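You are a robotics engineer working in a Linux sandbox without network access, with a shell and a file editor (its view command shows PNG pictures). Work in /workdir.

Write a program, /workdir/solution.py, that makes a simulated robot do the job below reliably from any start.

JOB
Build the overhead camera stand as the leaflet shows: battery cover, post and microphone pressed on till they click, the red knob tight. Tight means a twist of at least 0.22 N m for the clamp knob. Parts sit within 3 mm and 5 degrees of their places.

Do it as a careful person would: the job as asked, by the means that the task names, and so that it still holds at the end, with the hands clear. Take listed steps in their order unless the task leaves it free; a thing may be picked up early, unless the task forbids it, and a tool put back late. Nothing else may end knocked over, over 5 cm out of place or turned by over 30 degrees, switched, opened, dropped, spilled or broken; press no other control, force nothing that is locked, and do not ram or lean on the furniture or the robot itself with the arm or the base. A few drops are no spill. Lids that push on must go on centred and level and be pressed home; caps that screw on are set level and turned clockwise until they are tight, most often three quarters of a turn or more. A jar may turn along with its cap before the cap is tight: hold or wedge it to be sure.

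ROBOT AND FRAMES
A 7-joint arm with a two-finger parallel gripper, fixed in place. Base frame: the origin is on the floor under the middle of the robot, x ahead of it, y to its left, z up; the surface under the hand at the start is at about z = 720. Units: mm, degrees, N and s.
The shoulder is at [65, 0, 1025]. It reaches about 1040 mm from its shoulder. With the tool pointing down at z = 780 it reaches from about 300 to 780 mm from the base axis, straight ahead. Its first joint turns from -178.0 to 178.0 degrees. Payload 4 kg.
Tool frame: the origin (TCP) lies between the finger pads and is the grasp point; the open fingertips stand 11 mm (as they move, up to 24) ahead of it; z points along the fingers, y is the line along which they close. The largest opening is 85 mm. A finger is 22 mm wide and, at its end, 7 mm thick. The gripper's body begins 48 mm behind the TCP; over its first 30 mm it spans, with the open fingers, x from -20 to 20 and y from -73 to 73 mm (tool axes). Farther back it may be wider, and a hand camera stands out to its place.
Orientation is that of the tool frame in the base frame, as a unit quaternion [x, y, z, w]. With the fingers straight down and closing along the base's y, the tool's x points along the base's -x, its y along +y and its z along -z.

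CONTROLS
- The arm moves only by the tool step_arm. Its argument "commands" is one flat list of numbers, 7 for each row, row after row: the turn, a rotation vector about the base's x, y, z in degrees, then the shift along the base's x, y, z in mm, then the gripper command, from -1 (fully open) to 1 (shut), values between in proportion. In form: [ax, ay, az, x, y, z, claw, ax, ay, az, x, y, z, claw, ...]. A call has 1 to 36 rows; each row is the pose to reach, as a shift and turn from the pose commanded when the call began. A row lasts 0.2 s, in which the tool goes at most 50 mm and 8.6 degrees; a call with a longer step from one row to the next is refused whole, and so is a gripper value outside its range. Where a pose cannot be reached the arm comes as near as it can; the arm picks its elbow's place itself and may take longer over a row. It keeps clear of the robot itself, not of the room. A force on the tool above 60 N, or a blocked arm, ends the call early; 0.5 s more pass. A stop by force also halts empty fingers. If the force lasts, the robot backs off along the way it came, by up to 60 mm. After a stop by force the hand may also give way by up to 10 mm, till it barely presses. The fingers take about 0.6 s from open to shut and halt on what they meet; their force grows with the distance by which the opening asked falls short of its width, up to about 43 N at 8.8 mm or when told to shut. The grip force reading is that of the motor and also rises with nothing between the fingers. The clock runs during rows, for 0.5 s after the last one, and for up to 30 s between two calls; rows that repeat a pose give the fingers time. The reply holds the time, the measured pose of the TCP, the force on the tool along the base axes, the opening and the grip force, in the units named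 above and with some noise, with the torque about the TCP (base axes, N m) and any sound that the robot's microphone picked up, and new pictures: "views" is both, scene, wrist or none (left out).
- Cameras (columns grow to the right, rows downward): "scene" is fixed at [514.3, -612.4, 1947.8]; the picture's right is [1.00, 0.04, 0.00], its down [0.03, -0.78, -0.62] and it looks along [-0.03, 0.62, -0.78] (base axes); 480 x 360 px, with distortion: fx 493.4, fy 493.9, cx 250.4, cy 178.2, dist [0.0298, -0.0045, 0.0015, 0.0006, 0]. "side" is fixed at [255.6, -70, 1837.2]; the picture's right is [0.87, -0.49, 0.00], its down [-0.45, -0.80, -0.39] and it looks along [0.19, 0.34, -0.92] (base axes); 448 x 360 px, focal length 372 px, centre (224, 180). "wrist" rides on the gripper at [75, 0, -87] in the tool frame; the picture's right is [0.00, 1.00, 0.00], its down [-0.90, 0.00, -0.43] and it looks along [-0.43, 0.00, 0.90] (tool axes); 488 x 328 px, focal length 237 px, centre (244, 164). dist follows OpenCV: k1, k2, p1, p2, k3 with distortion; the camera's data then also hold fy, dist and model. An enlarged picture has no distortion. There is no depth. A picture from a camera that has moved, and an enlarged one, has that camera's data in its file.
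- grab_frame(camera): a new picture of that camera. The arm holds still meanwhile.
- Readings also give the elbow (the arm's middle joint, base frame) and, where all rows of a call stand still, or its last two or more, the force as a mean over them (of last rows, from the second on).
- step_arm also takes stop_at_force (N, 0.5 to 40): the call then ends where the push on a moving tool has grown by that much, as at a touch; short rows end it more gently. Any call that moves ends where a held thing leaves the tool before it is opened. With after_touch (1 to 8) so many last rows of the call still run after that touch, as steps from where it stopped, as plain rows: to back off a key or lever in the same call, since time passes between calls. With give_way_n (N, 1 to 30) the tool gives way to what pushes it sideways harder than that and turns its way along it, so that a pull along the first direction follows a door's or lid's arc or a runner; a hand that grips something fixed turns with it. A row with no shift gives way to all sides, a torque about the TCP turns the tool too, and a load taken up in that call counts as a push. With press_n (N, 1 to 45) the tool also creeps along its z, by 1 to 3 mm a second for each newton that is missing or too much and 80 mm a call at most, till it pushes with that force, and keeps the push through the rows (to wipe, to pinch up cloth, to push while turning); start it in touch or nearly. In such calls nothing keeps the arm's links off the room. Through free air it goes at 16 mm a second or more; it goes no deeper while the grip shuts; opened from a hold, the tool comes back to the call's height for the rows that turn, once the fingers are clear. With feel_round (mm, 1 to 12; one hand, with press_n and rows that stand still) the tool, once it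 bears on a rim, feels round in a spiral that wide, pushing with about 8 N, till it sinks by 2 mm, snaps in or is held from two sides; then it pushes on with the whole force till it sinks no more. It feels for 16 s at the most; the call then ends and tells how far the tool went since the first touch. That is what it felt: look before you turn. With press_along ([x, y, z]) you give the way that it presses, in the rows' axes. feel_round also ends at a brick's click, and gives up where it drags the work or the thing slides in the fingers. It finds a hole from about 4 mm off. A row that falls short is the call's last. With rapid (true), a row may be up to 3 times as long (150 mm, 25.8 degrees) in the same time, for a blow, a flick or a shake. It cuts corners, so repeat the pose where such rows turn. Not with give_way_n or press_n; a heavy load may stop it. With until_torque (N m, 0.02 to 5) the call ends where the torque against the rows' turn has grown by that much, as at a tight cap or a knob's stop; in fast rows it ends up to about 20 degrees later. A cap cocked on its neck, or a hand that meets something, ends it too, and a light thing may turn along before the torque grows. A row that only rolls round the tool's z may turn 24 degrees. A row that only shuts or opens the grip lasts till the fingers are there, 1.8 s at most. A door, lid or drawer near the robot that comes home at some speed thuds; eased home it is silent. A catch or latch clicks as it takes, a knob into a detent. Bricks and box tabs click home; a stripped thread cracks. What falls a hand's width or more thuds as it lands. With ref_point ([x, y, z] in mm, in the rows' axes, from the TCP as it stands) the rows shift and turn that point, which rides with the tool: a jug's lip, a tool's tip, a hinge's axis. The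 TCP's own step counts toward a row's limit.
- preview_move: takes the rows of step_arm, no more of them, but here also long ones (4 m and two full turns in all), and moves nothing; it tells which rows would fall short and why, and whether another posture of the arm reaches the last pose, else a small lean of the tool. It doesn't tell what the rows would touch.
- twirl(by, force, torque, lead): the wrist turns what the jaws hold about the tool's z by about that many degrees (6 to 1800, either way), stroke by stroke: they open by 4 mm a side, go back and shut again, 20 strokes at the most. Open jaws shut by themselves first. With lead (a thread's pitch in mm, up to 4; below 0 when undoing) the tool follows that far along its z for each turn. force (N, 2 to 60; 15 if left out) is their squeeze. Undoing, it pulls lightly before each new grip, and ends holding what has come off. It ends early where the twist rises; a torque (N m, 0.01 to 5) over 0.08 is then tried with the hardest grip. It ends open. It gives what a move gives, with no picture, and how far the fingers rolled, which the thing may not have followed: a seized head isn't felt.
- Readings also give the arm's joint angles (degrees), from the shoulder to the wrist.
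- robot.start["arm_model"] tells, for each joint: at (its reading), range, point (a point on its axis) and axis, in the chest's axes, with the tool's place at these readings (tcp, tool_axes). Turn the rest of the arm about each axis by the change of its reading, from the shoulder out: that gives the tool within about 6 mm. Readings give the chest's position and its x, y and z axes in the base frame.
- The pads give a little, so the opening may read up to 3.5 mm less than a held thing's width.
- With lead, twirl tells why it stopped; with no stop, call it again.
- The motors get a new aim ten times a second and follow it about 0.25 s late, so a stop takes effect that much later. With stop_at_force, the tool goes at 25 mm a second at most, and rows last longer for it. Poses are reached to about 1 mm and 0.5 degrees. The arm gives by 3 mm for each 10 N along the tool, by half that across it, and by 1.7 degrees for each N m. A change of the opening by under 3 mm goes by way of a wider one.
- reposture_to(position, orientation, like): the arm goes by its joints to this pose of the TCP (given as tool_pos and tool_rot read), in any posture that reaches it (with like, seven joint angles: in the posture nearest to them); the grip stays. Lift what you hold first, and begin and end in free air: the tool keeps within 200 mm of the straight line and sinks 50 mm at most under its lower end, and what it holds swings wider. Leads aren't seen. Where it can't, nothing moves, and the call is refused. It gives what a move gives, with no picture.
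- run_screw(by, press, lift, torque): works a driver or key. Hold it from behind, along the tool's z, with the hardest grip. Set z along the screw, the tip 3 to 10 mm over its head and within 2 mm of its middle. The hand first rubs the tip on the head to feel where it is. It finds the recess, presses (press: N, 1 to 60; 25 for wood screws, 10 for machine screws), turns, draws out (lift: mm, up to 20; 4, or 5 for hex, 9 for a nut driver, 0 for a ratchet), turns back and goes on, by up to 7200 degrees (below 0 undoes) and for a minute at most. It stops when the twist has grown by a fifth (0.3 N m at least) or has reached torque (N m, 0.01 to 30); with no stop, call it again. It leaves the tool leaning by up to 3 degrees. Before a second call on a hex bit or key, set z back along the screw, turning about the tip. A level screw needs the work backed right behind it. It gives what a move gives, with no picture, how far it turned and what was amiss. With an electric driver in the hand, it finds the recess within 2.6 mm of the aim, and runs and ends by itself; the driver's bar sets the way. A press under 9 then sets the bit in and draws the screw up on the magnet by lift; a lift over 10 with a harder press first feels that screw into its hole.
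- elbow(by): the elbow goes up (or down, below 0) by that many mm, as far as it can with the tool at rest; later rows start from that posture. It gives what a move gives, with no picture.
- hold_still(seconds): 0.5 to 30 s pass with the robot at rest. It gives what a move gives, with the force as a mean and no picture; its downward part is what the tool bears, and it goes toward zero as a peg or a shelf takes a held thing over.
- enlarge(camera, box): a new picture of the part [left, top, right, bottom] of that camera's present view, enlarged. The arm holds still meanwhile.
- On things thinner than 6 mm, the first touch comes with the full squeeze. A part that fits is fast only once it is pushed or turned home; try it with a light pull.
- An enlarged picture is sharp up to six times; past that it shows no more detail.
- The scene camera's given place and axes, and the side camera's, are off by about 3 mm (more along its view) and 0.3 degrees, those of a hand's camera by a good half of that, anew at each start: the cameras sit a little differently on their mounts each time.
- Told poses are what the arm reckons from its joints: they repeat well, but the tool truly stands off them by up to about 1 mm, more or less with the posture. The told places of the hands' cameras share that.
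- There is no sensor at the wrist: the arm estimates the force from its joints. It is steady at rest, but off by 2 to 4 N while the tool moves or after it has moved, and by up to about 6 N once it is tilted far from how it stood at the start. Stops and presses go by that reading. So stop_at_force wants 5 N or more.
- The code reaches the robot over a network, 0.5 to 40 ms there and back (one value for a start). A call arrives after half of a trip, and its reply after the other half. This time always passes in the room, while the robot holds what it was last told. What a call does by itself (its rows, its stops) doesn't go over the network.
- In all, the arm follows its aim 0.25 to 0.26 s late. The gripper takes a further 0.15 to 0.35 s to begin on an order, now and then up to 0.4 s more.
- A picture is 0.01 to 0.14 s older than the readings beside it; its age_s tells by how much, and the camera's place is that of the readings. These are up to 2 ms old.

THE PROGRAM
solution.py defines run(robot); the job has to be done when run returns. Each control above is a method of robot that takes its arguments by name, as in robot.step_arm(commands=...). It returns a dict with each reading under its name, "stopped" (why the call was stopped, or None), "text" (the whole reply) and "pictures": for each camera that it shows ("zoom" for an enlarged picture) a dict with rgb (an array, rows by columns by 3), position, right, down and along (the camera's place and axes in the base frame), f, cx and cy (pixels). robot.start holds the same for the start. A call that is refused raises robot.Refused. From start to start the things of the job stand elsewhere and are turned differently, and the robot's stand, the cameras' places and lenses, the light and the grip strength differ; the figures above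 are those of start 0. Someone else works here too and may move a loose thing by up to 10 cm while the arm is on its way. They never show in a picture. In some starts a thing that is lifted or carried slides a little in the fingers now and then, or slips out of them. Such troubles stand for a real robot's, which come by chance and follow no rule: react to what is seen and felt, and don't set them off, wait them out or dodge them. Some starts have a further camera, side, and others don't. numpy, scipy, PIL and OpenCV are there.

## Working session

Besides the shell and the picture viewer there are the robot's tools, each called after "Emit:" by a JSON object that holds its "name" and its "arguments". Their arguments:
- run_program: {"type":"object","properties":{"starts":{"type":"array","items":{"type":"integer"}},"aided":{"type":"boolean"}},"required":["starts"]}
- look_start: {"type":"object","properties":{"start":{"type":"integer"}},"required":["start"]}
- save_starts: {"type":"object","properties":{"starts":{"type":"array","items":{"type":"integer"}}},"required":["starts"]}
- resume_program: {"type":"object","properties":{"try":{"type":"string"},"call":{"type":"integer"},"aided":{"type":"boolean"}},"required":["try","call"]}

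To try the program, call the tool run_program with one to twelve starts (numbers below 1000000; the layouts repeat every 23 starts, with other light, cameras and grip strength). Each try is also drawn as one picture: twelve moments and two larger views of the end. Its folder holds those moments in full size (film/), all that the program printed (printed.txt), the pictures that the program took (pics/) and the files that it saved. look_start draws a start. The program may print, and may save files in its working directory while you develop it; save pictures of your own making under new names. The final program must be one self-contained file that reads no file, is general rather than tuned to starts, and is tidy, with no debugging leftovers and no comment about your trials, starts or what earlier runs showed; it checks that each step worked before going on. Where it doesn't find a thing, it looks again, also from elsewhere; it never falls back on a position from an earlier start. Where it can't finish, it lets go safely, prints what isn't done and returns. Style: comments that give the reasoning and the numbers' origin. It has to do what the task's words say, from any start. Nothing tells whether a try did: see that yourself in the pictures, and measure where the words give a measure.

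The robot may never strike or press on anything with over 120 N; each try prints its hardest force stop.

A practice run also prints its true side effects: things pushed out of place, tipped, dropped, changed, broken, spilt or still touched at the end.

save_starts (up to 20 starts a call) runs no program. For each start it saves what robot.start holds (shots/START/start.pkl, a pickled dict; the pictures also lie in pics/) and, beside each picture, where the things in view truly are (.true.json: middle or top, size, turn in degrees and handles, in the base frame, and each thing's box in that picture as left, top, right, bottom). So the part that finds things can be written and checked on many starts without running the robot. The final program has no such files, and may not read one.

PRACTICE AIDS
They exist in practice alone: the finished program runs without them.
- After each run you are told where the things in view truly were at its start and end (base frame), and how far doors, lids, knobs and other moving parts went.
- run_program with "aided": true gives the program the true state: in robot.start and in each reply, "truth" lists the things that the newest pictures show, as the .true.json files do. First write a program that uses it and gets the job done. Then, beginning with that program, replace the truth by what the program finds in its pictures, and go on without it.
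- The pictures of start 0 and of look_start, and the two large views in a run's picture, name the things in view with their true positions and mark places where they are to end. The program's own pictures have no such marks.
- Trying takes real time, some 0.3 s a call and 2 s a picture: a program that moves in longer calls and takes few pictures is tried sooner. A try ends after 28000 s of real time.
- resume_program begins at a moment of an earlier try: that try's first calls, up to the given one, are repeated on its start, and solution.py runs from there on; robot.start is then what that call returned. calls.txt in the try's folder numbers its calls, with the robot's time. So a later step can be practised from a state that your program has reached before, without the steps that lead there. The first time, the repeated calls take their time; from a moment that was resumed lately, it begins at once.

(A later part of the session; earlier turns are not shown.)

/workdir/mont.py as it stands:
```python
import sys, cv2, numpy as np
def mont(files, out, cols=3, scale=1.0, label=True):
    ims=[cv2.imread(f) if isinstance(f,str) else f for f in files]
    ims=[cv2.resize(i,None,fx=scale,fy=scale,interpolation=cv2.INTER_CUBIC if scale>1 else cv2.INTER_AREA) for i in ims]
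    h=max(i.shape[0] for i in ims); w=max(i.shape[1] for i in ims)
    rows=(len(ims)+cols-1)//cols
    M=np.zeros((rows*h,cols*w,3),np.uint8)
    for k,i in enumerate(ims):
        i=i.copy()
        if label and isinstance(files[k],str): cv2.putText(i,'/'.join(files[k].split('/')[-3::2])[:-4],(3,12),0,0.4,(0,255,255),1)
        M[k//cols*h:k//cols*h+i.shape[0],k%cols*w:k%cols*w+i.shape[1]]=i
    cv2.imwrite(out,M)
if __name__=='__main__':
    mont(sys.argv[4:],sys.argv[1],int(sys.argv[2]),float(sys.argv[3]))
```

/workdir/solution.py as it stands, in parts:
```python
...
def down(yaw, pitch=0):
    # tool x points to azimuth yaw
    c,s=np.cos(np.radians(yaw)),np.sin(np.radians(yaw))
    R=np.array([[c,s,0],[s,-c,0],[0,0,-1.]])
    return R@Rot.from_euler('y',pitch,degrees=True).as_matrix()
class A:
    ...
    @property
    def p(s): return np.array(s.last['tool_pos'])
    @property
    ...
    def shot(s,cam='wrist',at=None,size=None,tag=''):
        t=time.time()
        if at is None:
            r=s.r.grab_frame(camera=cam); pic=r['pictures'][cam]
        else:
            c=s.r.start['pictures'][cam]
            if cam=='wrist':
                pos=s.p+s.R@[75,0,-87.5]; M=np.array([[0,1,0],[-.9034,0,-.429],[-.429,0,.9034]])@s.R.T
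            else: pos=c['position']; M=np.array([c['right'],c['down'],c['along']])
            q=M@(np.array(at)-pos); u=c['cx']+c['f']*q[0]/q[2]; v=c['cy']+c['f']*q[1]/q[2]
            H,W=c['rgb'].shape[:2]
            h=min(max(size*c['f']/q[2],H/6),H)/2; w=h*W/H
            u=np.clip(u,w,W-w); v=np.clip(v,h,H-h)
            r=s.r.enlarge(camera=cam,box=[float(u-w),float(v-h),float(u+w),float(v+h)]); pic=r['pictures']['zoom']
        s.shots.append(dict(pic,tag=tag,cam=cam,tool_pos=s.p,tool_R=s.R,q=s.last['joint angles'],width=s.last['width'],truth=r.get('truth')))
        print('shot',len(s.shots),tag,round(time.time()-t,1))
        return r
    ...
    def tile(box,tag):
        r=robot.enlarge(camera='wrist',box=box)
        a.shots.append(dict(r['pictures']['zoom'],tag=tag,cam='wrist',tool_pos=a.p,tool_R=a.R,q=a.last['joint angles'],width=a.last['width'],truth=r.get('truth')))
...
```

View /workdir/tmp/a.png

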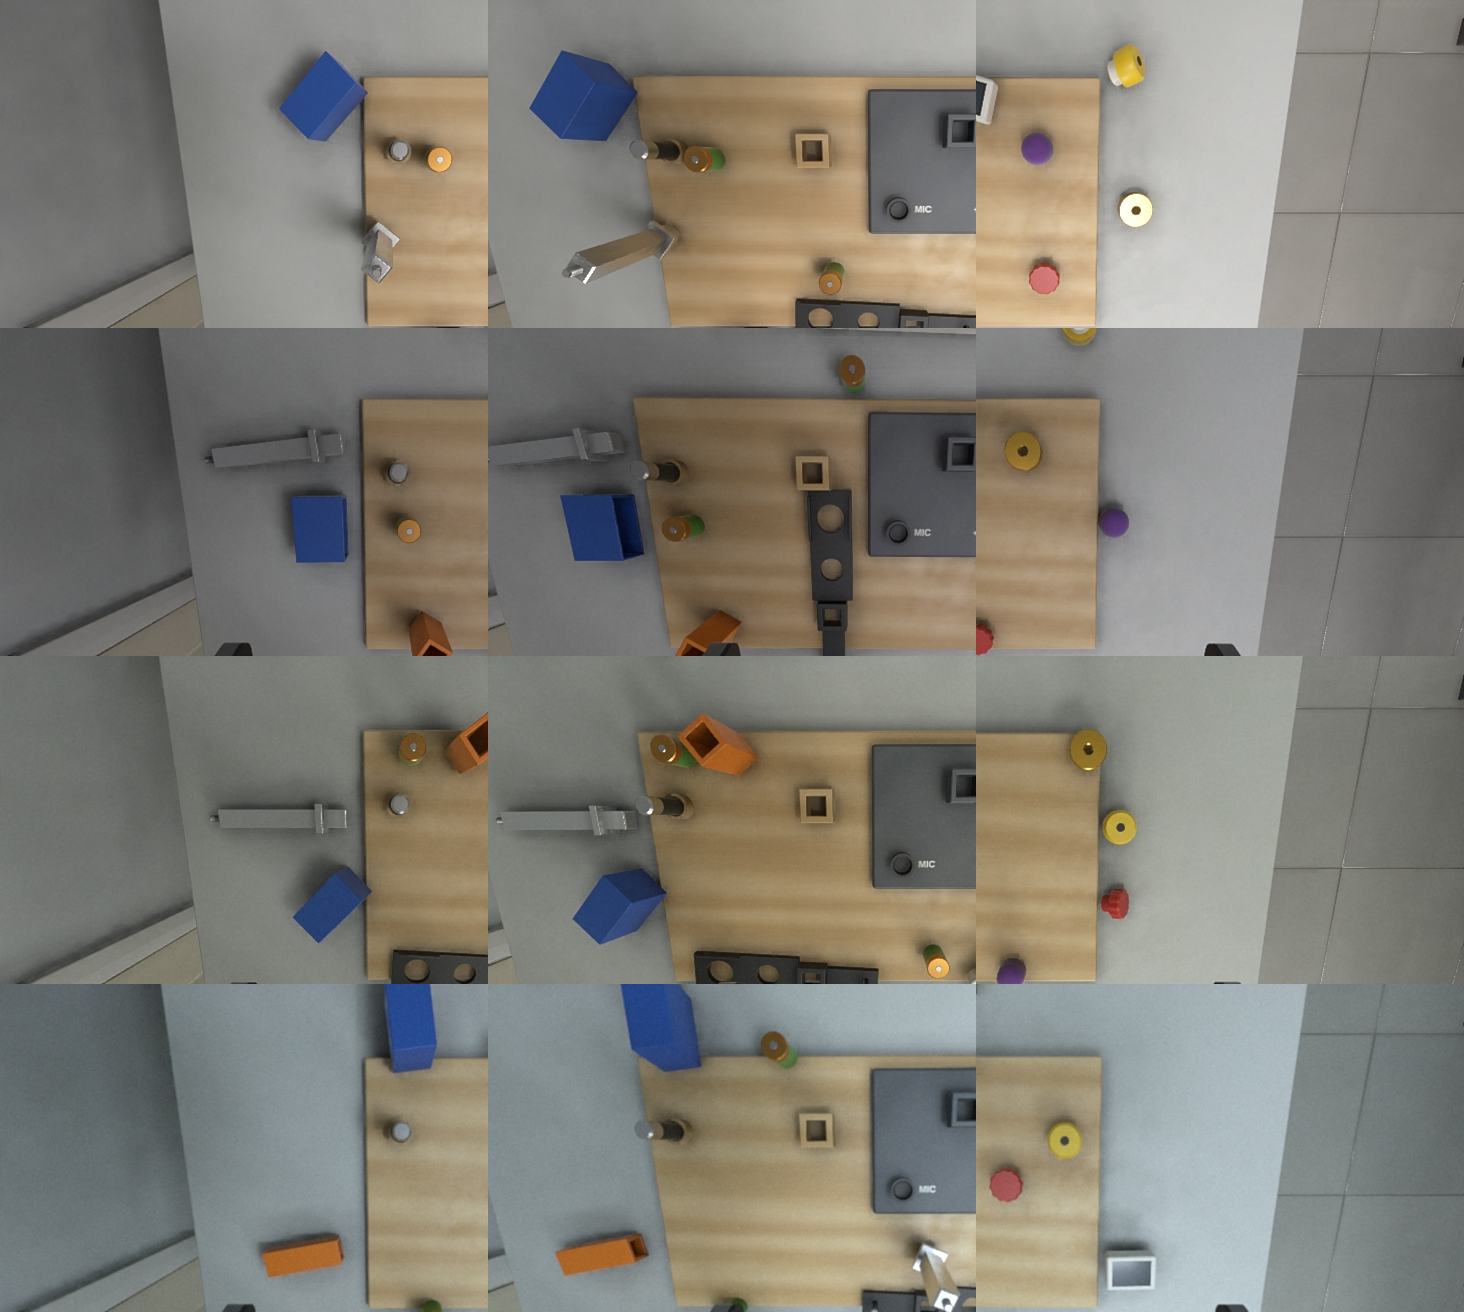

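```bash
mkdir -p /workdir/src; cd /workdir; cat > src/a_geom.py <<'E'
"""Builds the overhead camera stand, step by step as its leaflet shows.

Every part has a small 3D model. The models are searched for in pictures by
colour and outline and then fitted to the edges, which gives a part's full pose
to a few tenths of a millimetre: loose, in the hand, or in its place. The same
models, with one of the hand, are used to choose grips and ways that touch
nothing else. A part that lies or is out of the upright hand's reach is first
stood on a free spot. Each part is lowered by touch, pressed or screwed where the
job says so, and looked at again before the next one is fetched.

Units: mm, degrees, N. A pose is a 4 x 4 matrix into the robot's base frame.
"""
import itertools

import cv2
import numpy as np
from scipy.spatial.transform import Rotation

UP = np.array([0.0, 0.0, 1.0])


# ---------------------------------------------------------------- geometry

def unit(v):
    return v / np.maximum(np.linalg.norm(v, axis=-1, keepdims=True), 1e-9)


def shift(x=0.0, y=0.0, z=0.0):
    pose = np.eye(4)
    pose[:3, 3] = x, y, z
    return pose


def turn(x=0.0, y=0.0, z=0.0):
    """The pose of a rotation vector."""
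    pose = np.eye(4)
    pose[:3, :3] = cv2.Rodrigues(np.radians([float(x), float(y), float(z)]))[0]
    return pose


def inverse(pose):
    return np.linalg.inv(pose)


def carry(pose, points):
    return np.asarray(points, float) @ pose[:3, :3].T + pose[:3, 3]


def turn_between(a, b):
    """The rotation vector, in base axes, that takes pose a to pose b."""
    return Rotation.from_matrix(b[:3, :3] @ a[:3, :3].T).as_rotvec(degrees=True)


def nudged(pose, pivot, rotation, translation=(0, 0, 0)):
    """The pose turned about a point and then shifted, both in base axes."""
    return shift(*(pivot + translation)) @ turn(*rotation) @ shift(*-pivot) @ pose


def heading(v):
    return np.degrees(np.arctan2(v[1], v[0]))


def angle(a, b):
    return np.degrees(np.arccos(np.clip(unit(a) @ unit(b), -1, 1)))


def wrapped(degrees, period=360.0):
    return (degrees + period / 2) % period - period / 2


def swing(a, b):
    """The shortest rotation vector that takes direction a to direction b."""
    return unit(np.cross(a, b)) * angle(a, b)


def spaced(corners, spacing):
    """Evenly spaced points on a closed polygon, with its direction at each."""
    sides = np.roll(corners, -1, 0) - corners
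    lengths = np.linalg.norm(sides, axis=1)
    ends = np.cumsum(lengths)
    count = max(int(ends[-1] / spacing), 6)
    along = (np.arange(count) + 0.5) * ends[-1] / count
    side = np.searchsorted(ends, along)
    direction = sides[side] / lengths[side, None]
    return corners[side] + direction * (along - ends[side] + lengths[side])[:, None], direction


class Solid:
    """A convex piece of a model. It is drawn from its corners; as an obstacle
    it counts as the box or upright cylinder round them."""

    def __init__(self, corners, colour, is_round):
        self.corners, self.colour, self.is_round = np.array(corners, float), colour, is_round
        low, high = self.corners.min(0), self.corners.max(0)
        self.middle, self.half = (low + high) / 2, (high - low) / 2


def box(xs, ys, zs, colour=None, rounding=0.0):
    """A box; a single number for xs or ys is a half width about zero."""
    spans = [(-s, s) if np.isscalar(s) else sorted(s) for s in (xs, ys, zs)]
    corners = np.array(list(itertools.product(*[(a + rounding, b - rounding) for a, b in spans])))
    if rounding:
        octant = unit(np.array(list(itertools.product((0.0, 1.0, 2.4), repeat=3)))[1:])
        outward = np.sign(corners - corners.mean(0))
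        corners = (corners[:, None] + rounding * outward[:, None] * octant).reshape(-1, 3)
    return Solid(corners, colour, False)


def circle(radius, z, x=0.0, y=0.0):
    a = np.linspace(0, 2 * np.pi, 48, endpoint=False)
    return np.stack([x + radius * np.cos(a), y + radius * np.sin(a), z + 0 * a], 1)


def oblong(half_x, half_y, z, x=0.0, y=0.0):
    return np.array([[x + i * half_x, y + j * half_y, z] for i, j in ((1, 1), (-1, 1), (-1, -1), (1, -1))])


def lathe(profile, colour=None, x=0.0, y=0.0):
    """A turned piece from its (radius, height) profile."""
    return Solid(np.vstack([circle(r, z, x, y) for r, z in profile]), colour, True)


def rod(radius, zs, colour=None, x=0.0, y=0.0):
    return lathe([(radius, z) for z in zs], colour, x, y)


class Model:
    """Solids, and the rims (holes, prints, creases) seen from above and below."""

    def __init__(self, solids, above=(), below=()):
        self.solids = solids
        self.rims = [(rim, 1) for rim in above] + [(rim, -1) for rim in below]
        self.corners = np.vstack([s.corners for s in solids])
        low, high = self.corners.min(0), self.corners.max(0)
        self.middle, self.size = (low + high) / 2, high - low
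        self.radius = np.linalg.norm(self.corners - self.middle, axis=1).max()
        self.bulk = Bulk([(self, np.eye(4))])

    def edges(self, eye, spacing):
        """Points on the edges that an eye (in the model's frame) sees, the
        direction across each (outward on an outline), and whose it is: the
        index of a solid, or after these of a rim."""
        found = []
        for index, solid in enumerate(self.solids):
            ahead = unit(solid.middle - eye)
            right = unit(np.array([ahead[1], -ahead[0] + 1e-6, 0.0]))
            seen = (solid.corners - eye) @ np.array([right, np.cross(ahead, right), ahead]).T
            flat = (1000 * seen[:, :2] / seen[:, 2:]).astype(np.float32)
            hull = cv2.convexHull(flat, returnPoints=False)[:, 0]
            found.append((*spaced(solid.corners[hull], spacing), index))
        for index, (rim, side) in enumerate(self.rims, len(self.solids)):
            if side * unit(eye - rim[0])[2] > 0.15:
                found.append((*spaced(rim, spacing), index))
        points = np.vstack([f[0] for f in found])
        across = unit(np.cross(np.vstack([f[1] for f in found]), points - eye))
        owner = np.concatenate([np.full(len(f[0]), f[2]) for f in found])
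        # A convex piece cannot hide its own outline.
        hidden = self.bulk.hides(points, eye) & (np.arange(len(self.solids))[:, None] != owner)
        shown = ~hidden.any(0)
        return points[shown], across[shown], owner[shown]


class Bulk:
    """The room that some posed models take up, as boxes and cylinders."""

    def __init__(self, posed):
        pieces = [(s, pose) for model, pose in posed for s in model.solids]
        self.axes = np.array([pose[:3, :3] for _, pose in pieces]).reshape(-1, 3, 3)
        self.middle = np.array([carry(pose, s.middle) for s, pose in pieces]).reshape(-1, 1, 3)
        self.half = np.array([s.half for s, _ in pieces]).reshape(-1, 1, 3)
        self.is_round = np.array([s.is_round for s, _ in pieces], bool)

    def distances(self, points, which=slice(None)):
        """From each piece to each point; below zero inside."""
        local = (points - self.middle[which]) @ self.axes[which]
        half, is_round = self.half[which], self.is_round[which]
        out = np.abs(local) - half
        out[is_round, :, 0] = np.hypot(local[is_round, :, 0], local[is_round, :, 1]) - half[is_round, :, 0]
        out[is_round, :, 1] = -1e3
        return np.linalg.norm(np.maximum(out, 0), axis=2) + np.minimum(out.max(2), 0)

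    def gap(self, centres, radii, enough=30.0):
        """The least room between the pieces and some balls, up to `enough`."""
        middle = centres.mean(0, keepdims=True)
        spread = (np.linalg.norm(centres - middle, axis=1) + radii).max()
        near = self.distances(middle)[:, 0] < spread + enough
        return (self.distances(centres, near) - radii).min(initial=enough)

    def hides(self, points, eye):
        """For each piece and point: does the piece stand between it and the eye?"""
        start = (points - self.middle) @ self.axes
        way = unit(eye - points) @ self.axes + 1e-9
        a, b = (-self.half - start) / way, (self.half - start) / way
        enter, leave = np.minimum(a, b).max(2), np.maximum(a, b).min(2)
        if self.is_round.any():
            s, w = start[self.is_round, :, :2], way[self.is_round, :, :2]
            ww, sw = (w * w).sum(2), (s * w).sum(2)
            chord = np.sqrt(np.maximum(sw ** 2 - ww * ((s * s).sum(2) - self.half[self.is_round, :, 0] ** 2), 0))
            enter[self.is_round] = np.maximum(enter[self.is_round], (-sw - chord) / ww)
            leave[self.is_round] = np.minimum(leave[self.is_round], (-sw + chord) / ww)
        # Merely grazing a piece, as an edge does where two pieces join, hides nothing.
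        return np.minimum(leave, np.linalg.norm(eye - points, axis=1)) - np.maximum(enter, 0) > 0.4


E
cat > src/b_models.py <<'E'
# ------------------------------------------------------------------ models
# Sizes are measured from enlarged pictures of the parts. Each part's origin is
# under its middle (the boom's: under its square hole), with z up as it is built in.

BOARD = Model([box(390, 150, (-12, 0), "wood"),
               box(18, 18, (0, 28), "wood"),
               rod(13, (0, 14), "wood", -350, 70),
               rod(13, (0, 8), "wood", 190, -70), rod(3.7, (8, 14), "wood", 190, -70)])
BOARD.solids[1] = box((-198, -162), (52, 88), (0, 28), "wood")
BOARD = Model(BOARD.solids, above=[oblong(11, 11, 28, -180, 70), oblong(18, 18, 28, -180, 70)])

BASE = Model([box(130, 80, (0, 10), "dark", 3),
              box((-48, -12), (15, 51), (10, 40), "dark", 1),
              box((29, 95), (-70, -35), (10, 28), "dark"),
              rod(14, (10, 28), "dark", -93, -52)],
             above=[oblong(36, 36, 10.3, 90, 33), oblong(11, 11, 39, -30, 33),
                    oblong(33, 17.5, 28, 62, -52.5), circle(13.7, 28, 46.5, -52.5), circle(13.7, 28, 77.5, -52.5),
                    circle(14, 28, -93, -52), circle(9.7, 28, -93, -52)])

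BATTERY = Model([lathe([(12, 0), (13, 1), (13, 36)], "green"),
                 lathe([(13, 36), (13, 48), (12.3, 48.7)], "copper"), rod(3.3, (48.7, 50))])
COVER = Model([box(36.5, 21.1, (0, 56), "blue", 0.6)],
              above=[oblong(36.3, 20.9, 56)], below=[oblong(34, 18.5, 0)])
POST = Model([box(10, 10, (0, 24)), box(16, 16, (24, 32)), box(10, 10, (32, 145)),
              lathe([(4, 145), (4, 162), (3, 163)])],
             above=[oblong(10, 10, 145), oblong(16, 16, 32)], below=[oblong(10, 10, 0), oblong(16, 16, 24)])
SLEEVE = Model([box(15.7, 15.7, (0, 92), "orange", 0.8)],
               above=[oblong(11, 11, 92)], below=[oblong(11, 11, 0)])
BOOM = Model([box(18, 18, (0, 22), "dark", 0.8), box((18, 150), 25, (0, 10), "dark"),
              box((-84, -18), 14, (0, 10), "dark"), box((93, 150), (22.5, 25), (10, 17), "dark"),
              box((93, 150), (-25, -22.5), (10, 17), "dark"), lathe([(4, 10), (4, 36.5), (2.5, 38)], None, -62)],
             above=[oblong(10.8, 10.8, 22), circle(14, 10, 58), circle(16.2, 10, 118)],
             below=[oblong(10.8, 10.8, 0), circle(14, 0, 58), circle(16.2, 0, 118)])
WASHER = Model([rod(16, (0, 3))], above=[circle(4.5, 3)], below=[circle(4.5, 0)])
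KNOB = Model([rod(11, (0, 12), "red"), lathe([(16.8, 12), (18.3, 13.5), (18.3, 24), (16.3, 26)], "red")],
             below=[circle(4.5, 0)])
WEIGHT = Model([lathe([(19, 0), (20, 1), (20, 21), (19, 22)], "brass")],
               above=[circle(5.5, 22)], below=[circle(5.5, 0)])
LAMP = Model([lathe([(11.8, 0), (13, 1.2), (13, 12)], "white"), lathe([(19, 12), (19, 28), (16, 32)], "yellow")],
             above=[circle(5, 32)])
CAMERA = Model([lathe([(13.5, 0), (15, 1.5), (15, 16)], "dark"), box(29, 21, (16, 44), "white", 3),
                box(23, 16, (44, 44.3), "screen")])
MIC = Model([lathe([(8, 0), (9, 1), (9, 55)], "dark"), lathe([(9, 55), (9, 73), (7, 75)])])
FOAM = Model([lathe([(14, 0), (17, 3), (17, 28), (16, 33), (13, 37.5), (7, 40)], "purple")],
             below=[circle(10, 0)])


E
cat > src/c_vision.py <<'E'
# ------------------------------------------------------------------ vision

class View:
    """A picture, the pose of the camera that took it, and what may hide things in it."""

    def __init__(self, picture, pose, screens=()):
        self.rgb = cv2.GaussianBlur(picture["rgb"].astype(np.float32), (0, 0), 0.7)
        self.f = picture["f"]
        # The camera's data count from a pixel's corner, OpenCV from its middle.
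        self.centre = np.array([picture["cx"], picture["cy"]]) - 0.5
        self.limit = np.array(self.rgb.shape[1::-1]) - 1
        self.pose, self.screens = pose, list(screens)

    @property
    def eye(self):
        return self.pose[:3, 3]

    def pixels(self, points):
        seen = (points - self.eye) @ self.pose[:3, :3]
        return self.centre + self.f * seen[..., :2] / np.maximum(seen[..., 2:], 1.0)

    def grain(self, point):
        """Millimetres to a pixel at that point."""
        return max((point - self.eye) @ self.pose[:3, 2], 1.0) / self.f

    def sees(self, points, others=()):
        at = self.pixels(points)
        inside = ((at > 2) & (at < self.limit - 2)).all(1)
        if inside.any():
            inside[inside] = ~Bulk(self.screens + list(others)).hides(points[inside], self.eye).any(0)
        return inside

    def edges(self, model, pose, spacing, others=()):
        """The model's edges that this picture can show, in the base frame."""
        points, across, owner = model.edges(carry(inverse(pose), self.eye), spacing)
        points, across = carry(pose, points), across @ pose[:3, :3].T
        shown = self.sees(points, others)
        return points[shown], across[shown], owner[shown]

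    def sample(self, image, points):
        at = self.pixels(points).astype(np.float32)
        return cv2.remap(image, at[..., 0], at[..., 1], cv2.INTER_LINEAR, borderMode=cv2.BORDER_REPLICATE)


def camera_pose(picture):
    pose = shift(*picture["position"])
    pose[:3, :3] = Rotation.from_matrix(np.array([picture[k] for k in ("right", "down", "along")]).T).as_matrix()
    return pose


def edge_candidates(view, points, across, reach):
    """The three clearest edges across each point: offsets (mm) and clearness (0 to 1)."""
    grain = view.grain(points.mean(0))
    step = max(0.6 * grain, reach / 30)
    count = int(reach / step) + 4
    offsets = np.arange(-count, count + 1) * step
    along = np.cross(across, unit(points - view.eye))[:, None] * max(grain, 0.3)
    line = points[:, None] + offsets[:, None] * across[:, None]
    colour = sum(view.sample(view.rgb, line + k * along) for k in (-2, -1, 0, 1, 2)) / 5
    # The logarithm makes an edge as clear in shade as in light; 30 keeps grain in the dark down.
    colour = np.log(colour + 30)
    slope = np.linalg.norm(colour[:, 2:] - colour[:, :-2], axis=2)
    before, here, after = slope[:, :-2], slope[:, 1:-1], slope[:, 2:]
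    peaks = np.where((here > before) & (here >= after), here, 0)
    place = offsets[2:-2] + step * 0.5 * (after - before) / np.maximum(2 * here - before - after, 1e-6)
    best = np.argsort(-peaks, 1)[:, :3]
    peaks = np.take_along_axis(peaks, best, 1)
    clearness = peaks ** 2 / (peaks ** 2 + 0.06 ** 2) * np.sqrt(peaks / (peaks[:, :1] + 1e-6))
    return np.where(peaks > 0, np.take_along_axis(place, best, 1), 0), clearness


E
cat > build.py <<'E'
import glob,sys
src=''.join(open(f).read() for f in sorted(glob.glob('/workdir/src/[a-z]_*.py')))
open('/workdir/lib.py','w').write(src)
if len(sys.argv)>1:
    extra=''.join(open(f).read() for f in sys.argv[1:] if f!='final')
    open('/workdir/solution.py','w').write(src.rstrip()+'\n'+('\n\n'+extra if extra else ''))
E
python3 build.py
cat > data.py <<'E'
from lib import *
import pickle
from mont import mont
NAME={'green battery':'battery','battery cover':'cover','stand post':'post','spacer sleeve':'sleeve','camera boom':'boom','wide washer':'washer','clamp knob':'knob','brass counterweight':'weight','spot lamp':'lamp','small camera':'camera','pencil microphone':'mic','foam windscreen':'foam'}
MOD={n:globals()[n.upper()] for n in list(NAME.values())+['base','board']}
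def load(s): return pickle.load(open(f'/workdir/runs/005_start{s}/shots.pkl','rb'))
def tool(c):
    T=shift(*c['tool_pos']); T[:3,:3]=c['tool_R']; return T
def true_pose(t,m):
    return shift(*t['centre'])@turn(z=t['yaw'])@shift(*-m.middle)
def board_pose(S):
    w=[c['thing'] for c in S if 'washer' in c['tag']][0]
    return shift(*w['centre'][:2],732)@turn(z=w['yaw'])@shift(-190,70)
def draw(v,items,scale=1,spacing=2,gamma=.7):
    im=(255*(v.rgb[...,::-1].clip(0,255)/255)**gamma).astype(np.uint8); im=cv2.resize(im,None,fx=scale,fy=scale,interpolation=cv2.INTER_CUBIC)
    for m,p in items:
        P,_,_=v.edges(m,p,spacing)
        for u in (v.pixels(P)+.5)*scale-.5: cv2.circle(im,(int(round(u[0])),int(round(u[1]))),0 if scale<1.4 else 1,(0,255,0),-1)
    return im
E
cat > dims.py <<'E'
# offline bundle adjustment of model dimensions, poses and camera mount
from data import *
import scipy.sparse as sp, scipy.sparse.linalg as spl, sys
idx={}; sig=[]
def var(k,s):
    if k not in idx: idx[k]=np.arange(len(sig),len(sig)+len(s)); sig.extend(s)
    return idx[k]
obs=[]
for s in range(8):
    S=load(s); B=board_pose(S)
    for c in S:
        if c['cam']!='wrist': continue
        if c['tag'] in('base','feature'): its=[('base',B@shift(0,55),0)]
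        elif c['tag']=='tile': its=[('board',B,0),('base',B@shift(0,55),0)]
        elif 'thing' in c and not c['thing']['tilt']:
            n=NAME[c['tag']]; p=true_pose(c['thing'],MOD[n]); p[2,3]=c['thing']['foot_top_z'][0]; its=[(n,p,tuple(c['thing']['centre'])),('board',B,0)]
        else: continue
        v=View(c,camera_pose(c)); 
        hand=(Model([box(14,(40,75),(-60,13)),box(14,(-75,-40),(-60,13))]),tool(c)); v.screens=[hand]
        for n,p,k in its:
            m=MOD[n]
            P,A,O=v.edges(m,p,1.5 if n not in('board','base') or c['tag']=='feature' else 4,[(BOARD,B)] if n=='mic' else [])
            if len(P)<5: continue
            L=carry(inverse(p),P); Al=A@p[:3,:3]
            own=[(q.middle,q.half) for q in m.solids]+[((r.max(0)+r.min(0))/2,(r.max(0)-r.min(0))/2+1e-9) for r,_ in m.rims]
            mid=np.array([o[0] for o in own])[O]; half=np.array([o[1] for o in own])[O]
            Jd=np.hstack([Al,Al*(L-mid)/half]); Id=np.array([var((n,o),[1.5,1.5,1.5,1.5,1.5,1.5] if o or n=='boom' else [.01,.01,1,1.5,1.5,1.5]) for o in range(len(own))])[O]
            Jp=np.hstack([np.cross(P-p[:3,3],A)[:,2:]*np.pi/180,A]); Ip=var(('pose',s,n,k),[.5,.5,.5,.05])
            Rc=v.pose[:3,:3]; Jc=-np.hstack([np.cross(P-v.eye,A)@Rc*np.pi/180,A@Rc]); Ic=var(('cam',s),[.2]*3+[2,2,3])
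            Iv=var(('view',s,tuple(c['tool_pos'])),[.03]*3+[.3]*3)
            J=np.hstack([Jd,Jp,Jc,Jc]); I=np.hstack([Id,np.tile(np.r_[Ip,Ic,Iv],(len(P),1))])
            off,cl=edge_candidates(v,P,A,6)
            obs.append([J,I,v,P,A,np.hypot(.3*v.grain(P.mean(0)),.15),n,O])
sig=np.array(sig); x=np.zeros(len(sig))
Jall=sp.vstack([sp.csr_matrix((o[0].ravel(),o[1].ravel(),np.arange(len(o[0])+1)*o[0].shape[1]),shape=(len(o[0]),len(sig))) for o in obs])
sg=np.concatenate([np.full(len(o[0]),o[5]) for o in obs])
for w in (3,2,1.5,1,.7,.5,.35,.3):
    r=[];wt=[]
    for J,I,v,P,A,s_,n,O in obs:
        d=(J*x[I]).sum(1); off,cl=edge_candidates(v,P+A*d[:,None],A,2.5*w)
        k=cl*np.exp(-.5*off**2/(w**2+s_**2)); b=k.argmax(1); i=np.arange(len(b)); r.append(off[i,b]+d); wt.append(k[i,b])
    r=np.concatenate(r); W=np.concatenate(wt)/sg**2/10
    x=spl.spsolve((Jall.T@sp.diags(W)@Jall+sp.diags(1/sig**2)).tocsc(),Jall.T@(W*r))
print('rms',np.sqrt(np.average((Jall@x-r)**2,weights=W)))
np.set_printoptions(precision=2,suppress=True,linewidth=200)
for n,m in MOD.items():
    own=[(q.middle,q.half) for q in m.solids]+[((r.max(0)+r.min(0))/2,(r.max(0)-r.min(0))/2) for r,_ in m.rims]
    for o,(mid,half) in enumerate(own):
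        ws=np.concatenate([w[ob[7]==o] for w,ob in zip(wt,obs) if ob[6]==n])
        if len(ws)==0: continue
        d=x[idx[(n,o)]]; mid=mid+d[:3]; half=half+d[3:]
        print(n,o,'S' if o<len(m.solids) else 'R','xy',mid[:2],'half',half[:2],'z %.2f %.2f'%(mid[2]-half[2],mid[2]+half[2]),'sup %.2f'%ws.mean())
for s in range(8): print('cam',x[idx[('cam',s)]],'base',x[idx[('pose',s,'base',0)]])
print('view rms',np.std([x[i] for k,i in idx.items() if k[0]=='view'],0))
E
time python3 dims.py
```

```text
rms 0.19241002080290612
battery 0 S xy [ 0. -0.] half [12.82 12.84] z 0.25 35.91 sup 0.68
battery 1 S xy [-0.03  0.05] half [12.41 12.53] z 34.60 48.70 sup 0.66
battery 2 S xy [0.02 0.03] half [3.22 3.22] z 49.75 49.35 sup 0.62
cover 0 S xy [-0.  0.] half [36.46 21.07] z -0.59 56.15 sup 0.88
cover 1 R xy [-0.16  0.09] half [36.2  20.85] z 56.25 56.25 sup 0.85
post 0 S xy [-0. -0.] half [9.86 9.21] z 0.50 23.81 sup 0.36
post 1 S xy [ 0.38 -0.03] half [15.41 15.75] z 30.48 34.84 sup 0.56
post 2 S xy [0.21 0.36] half [9.75 9.89] z 27.82 144.88 sup 0.59
post 3 S xy [0.18 0.47] half [3.58 4.08] z 144.39 161.55 sup 0.52
post 4 R xy [-0.53  0.58] half [8.91 8.65] z 148.29 148.29 sup 0.42
post 5 R xy [0.31 0.06] half [15.73 16.05] z 32.85 32.85 sup 0.58
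sleeve 0 S xy [-0.  0.] half [15.48 15.44] z 0.06 92.38 sup 0.83
sleeve 1 R xy [0.14 0.11] half [10.75 10.78] z 92.15 92.15 sup 0.82
boom 0 S xy [-0.06  0.13] half [17.17 17.48] z -0.27 22.27 sup 0.63
boom 1 S xy [84.1   0.05] half [65.77 24.73] z 0.90 9.67 sup 0.78
boom 2 S xy [-51.12   0.14] half [32.6 13.7] z 0.18 9.28 sup 0.84
boom 3 S xy [121.4   24.97] half [28.19 -0.11] z 8.42 16.26 sup 0.58
boom 4 S xy [121.33 -24.9 ] half [28.31 -0.12] z 7.51 16.10 sup 0.65
boom 5 S xy [-64.8   -0.59] half [-0.32  3.02] z 9.65 37.68 sup 0.49
boom 6 R xy [0.12 0.21] half [11.07 11.21] z 22.14 22.14 sup 0.62
boom 7 R xy [56.95  0.01] half [13.5  13.84] z 10.14 10.14 sup 0.69
boom 8 R xy [118.24  -0.01] half [15.94 15.91] z 9.20 9.20 sup 0.61
washer 0 S xy [-0. -0.] half [15.92 16.06] z 1.90 2.66 sup 0.84
washer 1 R xy [ 0.08 -0.09] half [4.1  4.22] z 2.46 2.46 sup 0.69
knob 1 S xy [-0.44 -0.09] half [18.43 18.31] z 13.04 25.14 sup 0.52
weight 0 S xy [0. 0.] half [19.07 19.1 ] z -3.79 24.33 sup 0.67
weight 1 R xy [ 0.   -0.05] half [5.67 5.64] z 22.17 22.17 sup 0.71
lamp 1 S xy [0.05 0.26] half [19.11 18.91] z 9.90 30.32 sup 0.81
lamp 2 R xy [0.04 0.3 ] half [4.92 4.89] z 31.18 31.18 sup 0.85
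camera 1 S xy [-0.2   0.05] half [29.11 21.11] z 15.26 43.31 sup 0.80
camera 2 S xy [-0.2   0.05] half [22.86 15.83] z 43.63 43.64 sup 0.92
mic 0 S xy [-0. -0.] half [9.   9.05] z 0.03 54.92 sup 0.76
mic 1 S xy [ 0.13 -0.03] half [8.7  8.98] z 54.52 73.11 sup 0.68
foam 0 S xy [-0.  0.] half [17.01 16.95] z -0.69 38.72 sup 0.73
base 0 S xy [-0. -0.] half [129.89  79.79] z 1.12 11.38 sup 0.84
base 1 S xy [-30.07  35.26] half [16.92 16.95] z 12.07 39.37 sup 0.50
base 2 S xy [ 60.05 -51.01] half [32.69 16.3 ] z 11.04 30.56 sup 0.55
base 3 S xy [-92.24 -50.02] half [10.89 12.91] z 12.37 28.73 sup 0.44
base 4 R xy [88.16 35.2 ] half [35.38 35.28] z 12.28 12.28 sup 0.87
base 6 R xy [ 60.29 -50.11] half [33.05 17.44] z 29.56 29.56 sup 0.73
base 7 R xy [ 44.6  -50.02] half [13.59 13.57] z 29.58 29.58 sup 0.64
base 8 R xy [ 75.54 -49.94] half [13.56 13.54] z 29.78 29.78 sup 0.66
base 9 R xy [-92.47 -50.1 ] half [10.94 13.34] z 27.59 27.59 sup 0.44
base 10 R xy [-94.46 -49.85] half [9.54 9.39] z 26.85 26.85 sup 0.55
board 0 S xy [-0. -0.] half [389.37 149.7 ] z -10.47 -2.02 sup 0.52
board 1 S xy [-182.69   70.33] half [17.46 17.73] z 4.94 28.55 sup 0.38
board 2 S xy [-350.39   70.63] half [10.83 10.61] z -8.82 18.04 sup 0.33
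board 3 S xy [190.06 -69.79] half [15.92 16.02] z 9.80 10.81 sup 0.60
board 4 S xy [190.08 -69.55] half [3.8  3.82] z 10.39 11.91 sup 0.57
board 5 R xy [-181.14   70.29] half [ 9.17 10.5 ] z 27.77 27.77 sup 0.44
board 6 R xy [-182.01   70.11] half [18.43 17.6 ] z 28.02 28.02 sup 0.46
cam [ 0.17  0.15 -0.   -0.13 -3.04  0.47] base [-0.02 -1.46 -1.09 -0.02]
cam [-0.22  0.12 -0.1   0.72  0.18 -0.46] base [0.04 0.19 0.71 0.04]
cam [-0.02  0.1  -0.27  1.08  1.05 -0.62] base [-0.03  0.39 -0.11  0.02]
cam [-0.07  0.09 -0.04 -0.88 -2.53 -0.53] base [ 0.08 -0.49  0.39 -0.02]
cam [ 0.01 -0.06  0.11 -0.29  0.66 -1.32] base [ 0.12 -1.01 -0.04 -0.03]
cam [-0.04 -0.12  0.06 -0.49  1.18 -2.94] base [-0.08  0.5   0.04 -0.  ]
cam [ 0.24 -0.16 -0.11 -0.26  0.27  1.55] base [ 0.08 -1.02 -0.13  0.01]
cam [ 0.07 -0.1  -0.18 -1.07 -0.42 -2.56] base [ 0.02 -0.07 -0.07  0.01]
view rms [0.02 0.02 0.02 0.32 0.27 0.18]
real	0m13.796s
user	0m12.583s
sys	0m1.148s
```

```bash
cd /workdir; cat > src/b_models.py <<'E'
# ------------------------------------------------------------------ models
# Sizes are measured from enlarged pictures of the parts. Each part's origin is
# under its middle (the boom's: under its square hole), with z up as it is built in.

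BOARD = Model([box(390, 150, (-12, 0), "wood", 2), box((-202, -168), (53, 87), (0, 28), "wood"),
               rod(13, (0, 16), "wood", -350, 70),
               rod(12, (0, 8), "wood", 190, -70), rod(3.8, (8, 14), "wood", 190, -70)],
              above=[oblong(11, 11, 28, -185, 70)])

BASE = Model([box(130, 80, (0, 12), "dark", 3),
              box((-47, -13), (18, 52), (12, 40), "dark", 1),
              box((27, 93), (-67.5, -32.5), (12, 30), "dark"),
              rod(13, (12, 28), "dark", -95, -50)],
             above=[oblong(35, 35, 12.3, 88, 35), oblong(11, 11, 39.9, -30, 35),
                    oblong(33, 17.5, 30, 60, -50), circle(13.6, 30, 44.5, -50), circle(13.6, 30, 75.5, -50),
                    circle(13, 28, -95, -50), circle(9.5, 28, -95, -50)])

BATTERY = Model([lathe([(12, 0), (12.9, 1), (12.9, 36)], "green"),
                 lathe([(12.9, 36), (12.9, 47.7), (12, 48.7)], "copper"), rod(3.3, (48.7, 50))])
COVER = Model([box(36.5, 21.1, (0, 56), "blue", 0.6)],
              above=[oblong(36.3, 20.9, 56)], below=[oblong(34, 18.5, 0)])
POST = Model([box(10, 10, (0, 24)), box(16, 16, (24, 32)), box(10, 10, (32, 145)),
              lathe([(4, 145), (4, 162), (3, 163)])],
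             above=[oblong(10, 10, 145), oblong(16, 16, 32)], below=[oblong(10, 10, 0), oblong(16, 16, 24)])
SLEEVE = Model([box(15.5, 15.5, (0, 92), "orange", 0.8)],
               above=[oblong(10.8, 10.8, 92)], below=[oblong(10.8, 10.8, 0)])
BOOM = Model([box(17.5, 17.5, (0, 22), "dark", 0.8), box((17.5, 150), 25, (0, 10), "dark", 0.5),
              box((-84, -17.5), 14, (0, 10), "dark", 0.5), box((93, 150), (22, 25), (10, 16), "dark"),
              box((93, 150), (-25, -22), (10, 16), "dark"), lathe([(4, 10), (4, 36.5), (2.5, 38)], None, -66)],
             above=[oblong(11, 11, 22), circle(13.8, 10, 58), circle(16, 10, 118)],
             below=[oblong(11, 11, 0), circle(13.8, 0, 58), circle(16, 0, 118)])
WASHER = Model([rod(16, (0, 3))], above=[circle(4.5, 3)], below=[circle(4.5, 0)])
KNOB = Model([rod(11, (0, 12), "red"), lathe([(16.8, 12), (18.3, 13.5), (18.3, 24), (16.3, 26)], "red")],
             below=[circle(4.5, 0)])
WEIGHT = Model([lathe([(19, 0), (20, 1), (20, 21), (19, 22)], "brass")],
               above=[circle(5.7, 22)], below=[circle(5.7, 0)])
LAMP = Model([lathe([(11.8, 0), (13, 1.2), (13, 12)], "white"), lathe([(19, 12), (19, 28), (16, 32)], "yellow")],
             above=[circle(5, 32)])
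CAMERA = Model([lathe([(13.5, 0), (15, 1.5), (15, 16)], "dark"), box(29, 21, (16, 44), "white", 3),
                box(23, 16, (44, 44.3), "screen")])
MIC = Model([lathe([(8, 0), (9, 1), (9, 55)], "dark"), lathe([(9, 55), (9, 73), (7, 75)])])
FOAM = Model([lathe([(14, 0), (17, 3), (17, 28), (16, 33), (13, 37.5), (7, 40)], "purple")],
             below=[circle(10, 0)])


E
python3 build.py; cat >> dims.py <<'E'
pickle.dump((idx,x),open('tmp/dims.pkl','wb'))
E
python3 dims.py | grep -e '^base' -e board -e boom -e rms; cat > t.py <<'E'
from data import *
idx,x=pickle.load(open('tmp/dims.pkl','rb'))
ims=[]
for s,tags in ((4,['feature','stand post','camera boom','pencil microphone']),(5,['stand post','wide washer','brass counterweight']),(3,['stand post'])):
    S=load(s); B=board_pose(S)
    for tag in tags:
        for c in [c for c in S if c['tag']==tag][:3 if tag=='feature' else 1 if (s,tag) not in((4,'stand post'),(3,'stand post')) else 2]:
            d=x[idx[('cam',s)]]+(x[idx[('view',s,tuple(c['tool_pos']))]] if s!=3 else 0)
            v=View(c,camera_pose(c)@shift(*d[3:])@turn(*d[:3]))
            if s==3: ims.append(draw(v,[])); continue
            if tag=='feature': n,p,k='base',B@shift(0,55),0
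            else: n=NAME[tag]; p=true_pose(c['thing'],MOD[n]); p[2,3]=c['thing']['foot_top_z'][0]; k=tuple(c['thing']['centre'])
            def adj(n,p,k):
                e=x[idx[('pose',s,n,k)]]; return nudged(p,p[:3,3],(0,0,e[0]),e[1:])
            ims.append(draw(v,[(MOD[n],adj(n,p,k)),(BOARD,adj('board',B,0))],1,2.5))
mont(ims,'tmp/a.png',3,1.1)
E
python3 t.py
```

```text
rms 0.1891161083688717
boom 0 S xy [-0.07  0.15] half [17.15 17.5 ] z 0.03 22.43 sup 0.64
boom 1 S xy [84.09  0.06] half [65.84 24.76] z 1.34 10.20 sup 0.79
boom 2 S xy [-51.15   0.15] half [32.64 13.73] z 0.10 9.79 sup 0.85
boom 3 S xy [121.37  25.01] half [28.27 -0.1 ] z 8.90 16.41 sup 0.58
boom 4 S xy [121.26 -24.89] half [28.22 -0.12] z 7.48 16.12 sup 0.65
boom 5 S xy [-67.89   0.03] half [3.02 3.82] z 10.51 37.94 sup 0.58
boom 6 R xy [0.1  0.22] half [11.07 11.21] z 22.44 22.44 sup 0.61
boom 7 R xy [56.94  0.02] half [13.5  13.85] z 10.44 10.44 sup 0.69
boom 8 R xy [118.24   0.01] half [15.93 15.88] z 9.45 9.45 sup 0.61
base 0 S xy [-0. -0.] half [129.84  79.69] z 1.74 11.62 sup 0.83
base 1 S xy [-30.06  35.24] half [16.9  16.95] z 12.38 39.87 sup 0.52
base 2 S xy [ 60.03 -49.89] half [32.72 17.4 ] z 11.94 30.88 sup 0.58
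base 3 S xy [-94.52 -49.72] half [13.46 13.64] z 13.01 21.08 sup 0.48
base 4 R xy [88.15 35.17] half [35.38 35.29] z 12.69 12.69 sup 0.87
base 5 R xy [-29.71  35.17] half [10.65 10.51] z 39.77 39.77 sup 0.69
base 6 R xy [ 60.26 -50.1 ] half [33.04 17.42] z 30.01 30.01 sup 0.73
base 7 R xy [ 44.55 -49.99] half [13.71 13.65] z 30.05 30.05 sup 0.68
base 8 R xy [ 75.46 -49.95] half [13.69 13.6 ] z 30.28 30.28 sup 0.68
base 9 R xy [-95.14 -49.  ] half [11.2  11.58] z 24.39 24.39 sup 0.46
base 10 R xy [-94.66 -49.92] half [9.73 9.33] z 26.93 26.93 sup 0.57
board 0 S xy [-0. -0.] half [389.38 149.78] z -11.98 -0.25 sup 0.52
board 1 S xy [-186.35   70.11] half [14.18 17.62] z 1.35 28.12 sup 0.46
board 2 S xy [-350.36   70.53] half [11.01 10.56] z -8.25 19.77 sup 0.33
board 3 S xy [190.04 -69.85] half [15.95 16.02] z 10.02 11.09 sup 0.61
board 4 S xy [190.07 -69.61] half [3.79 3.83] z 10.68 12.31 sup 0.57
board 5 R xy [-189.76   70.24] half [10.72 10.55] z 28.31 28.31 sup 0.70
view rms [0.02 0.02 0.02 0.32 0.3  0.19]
```

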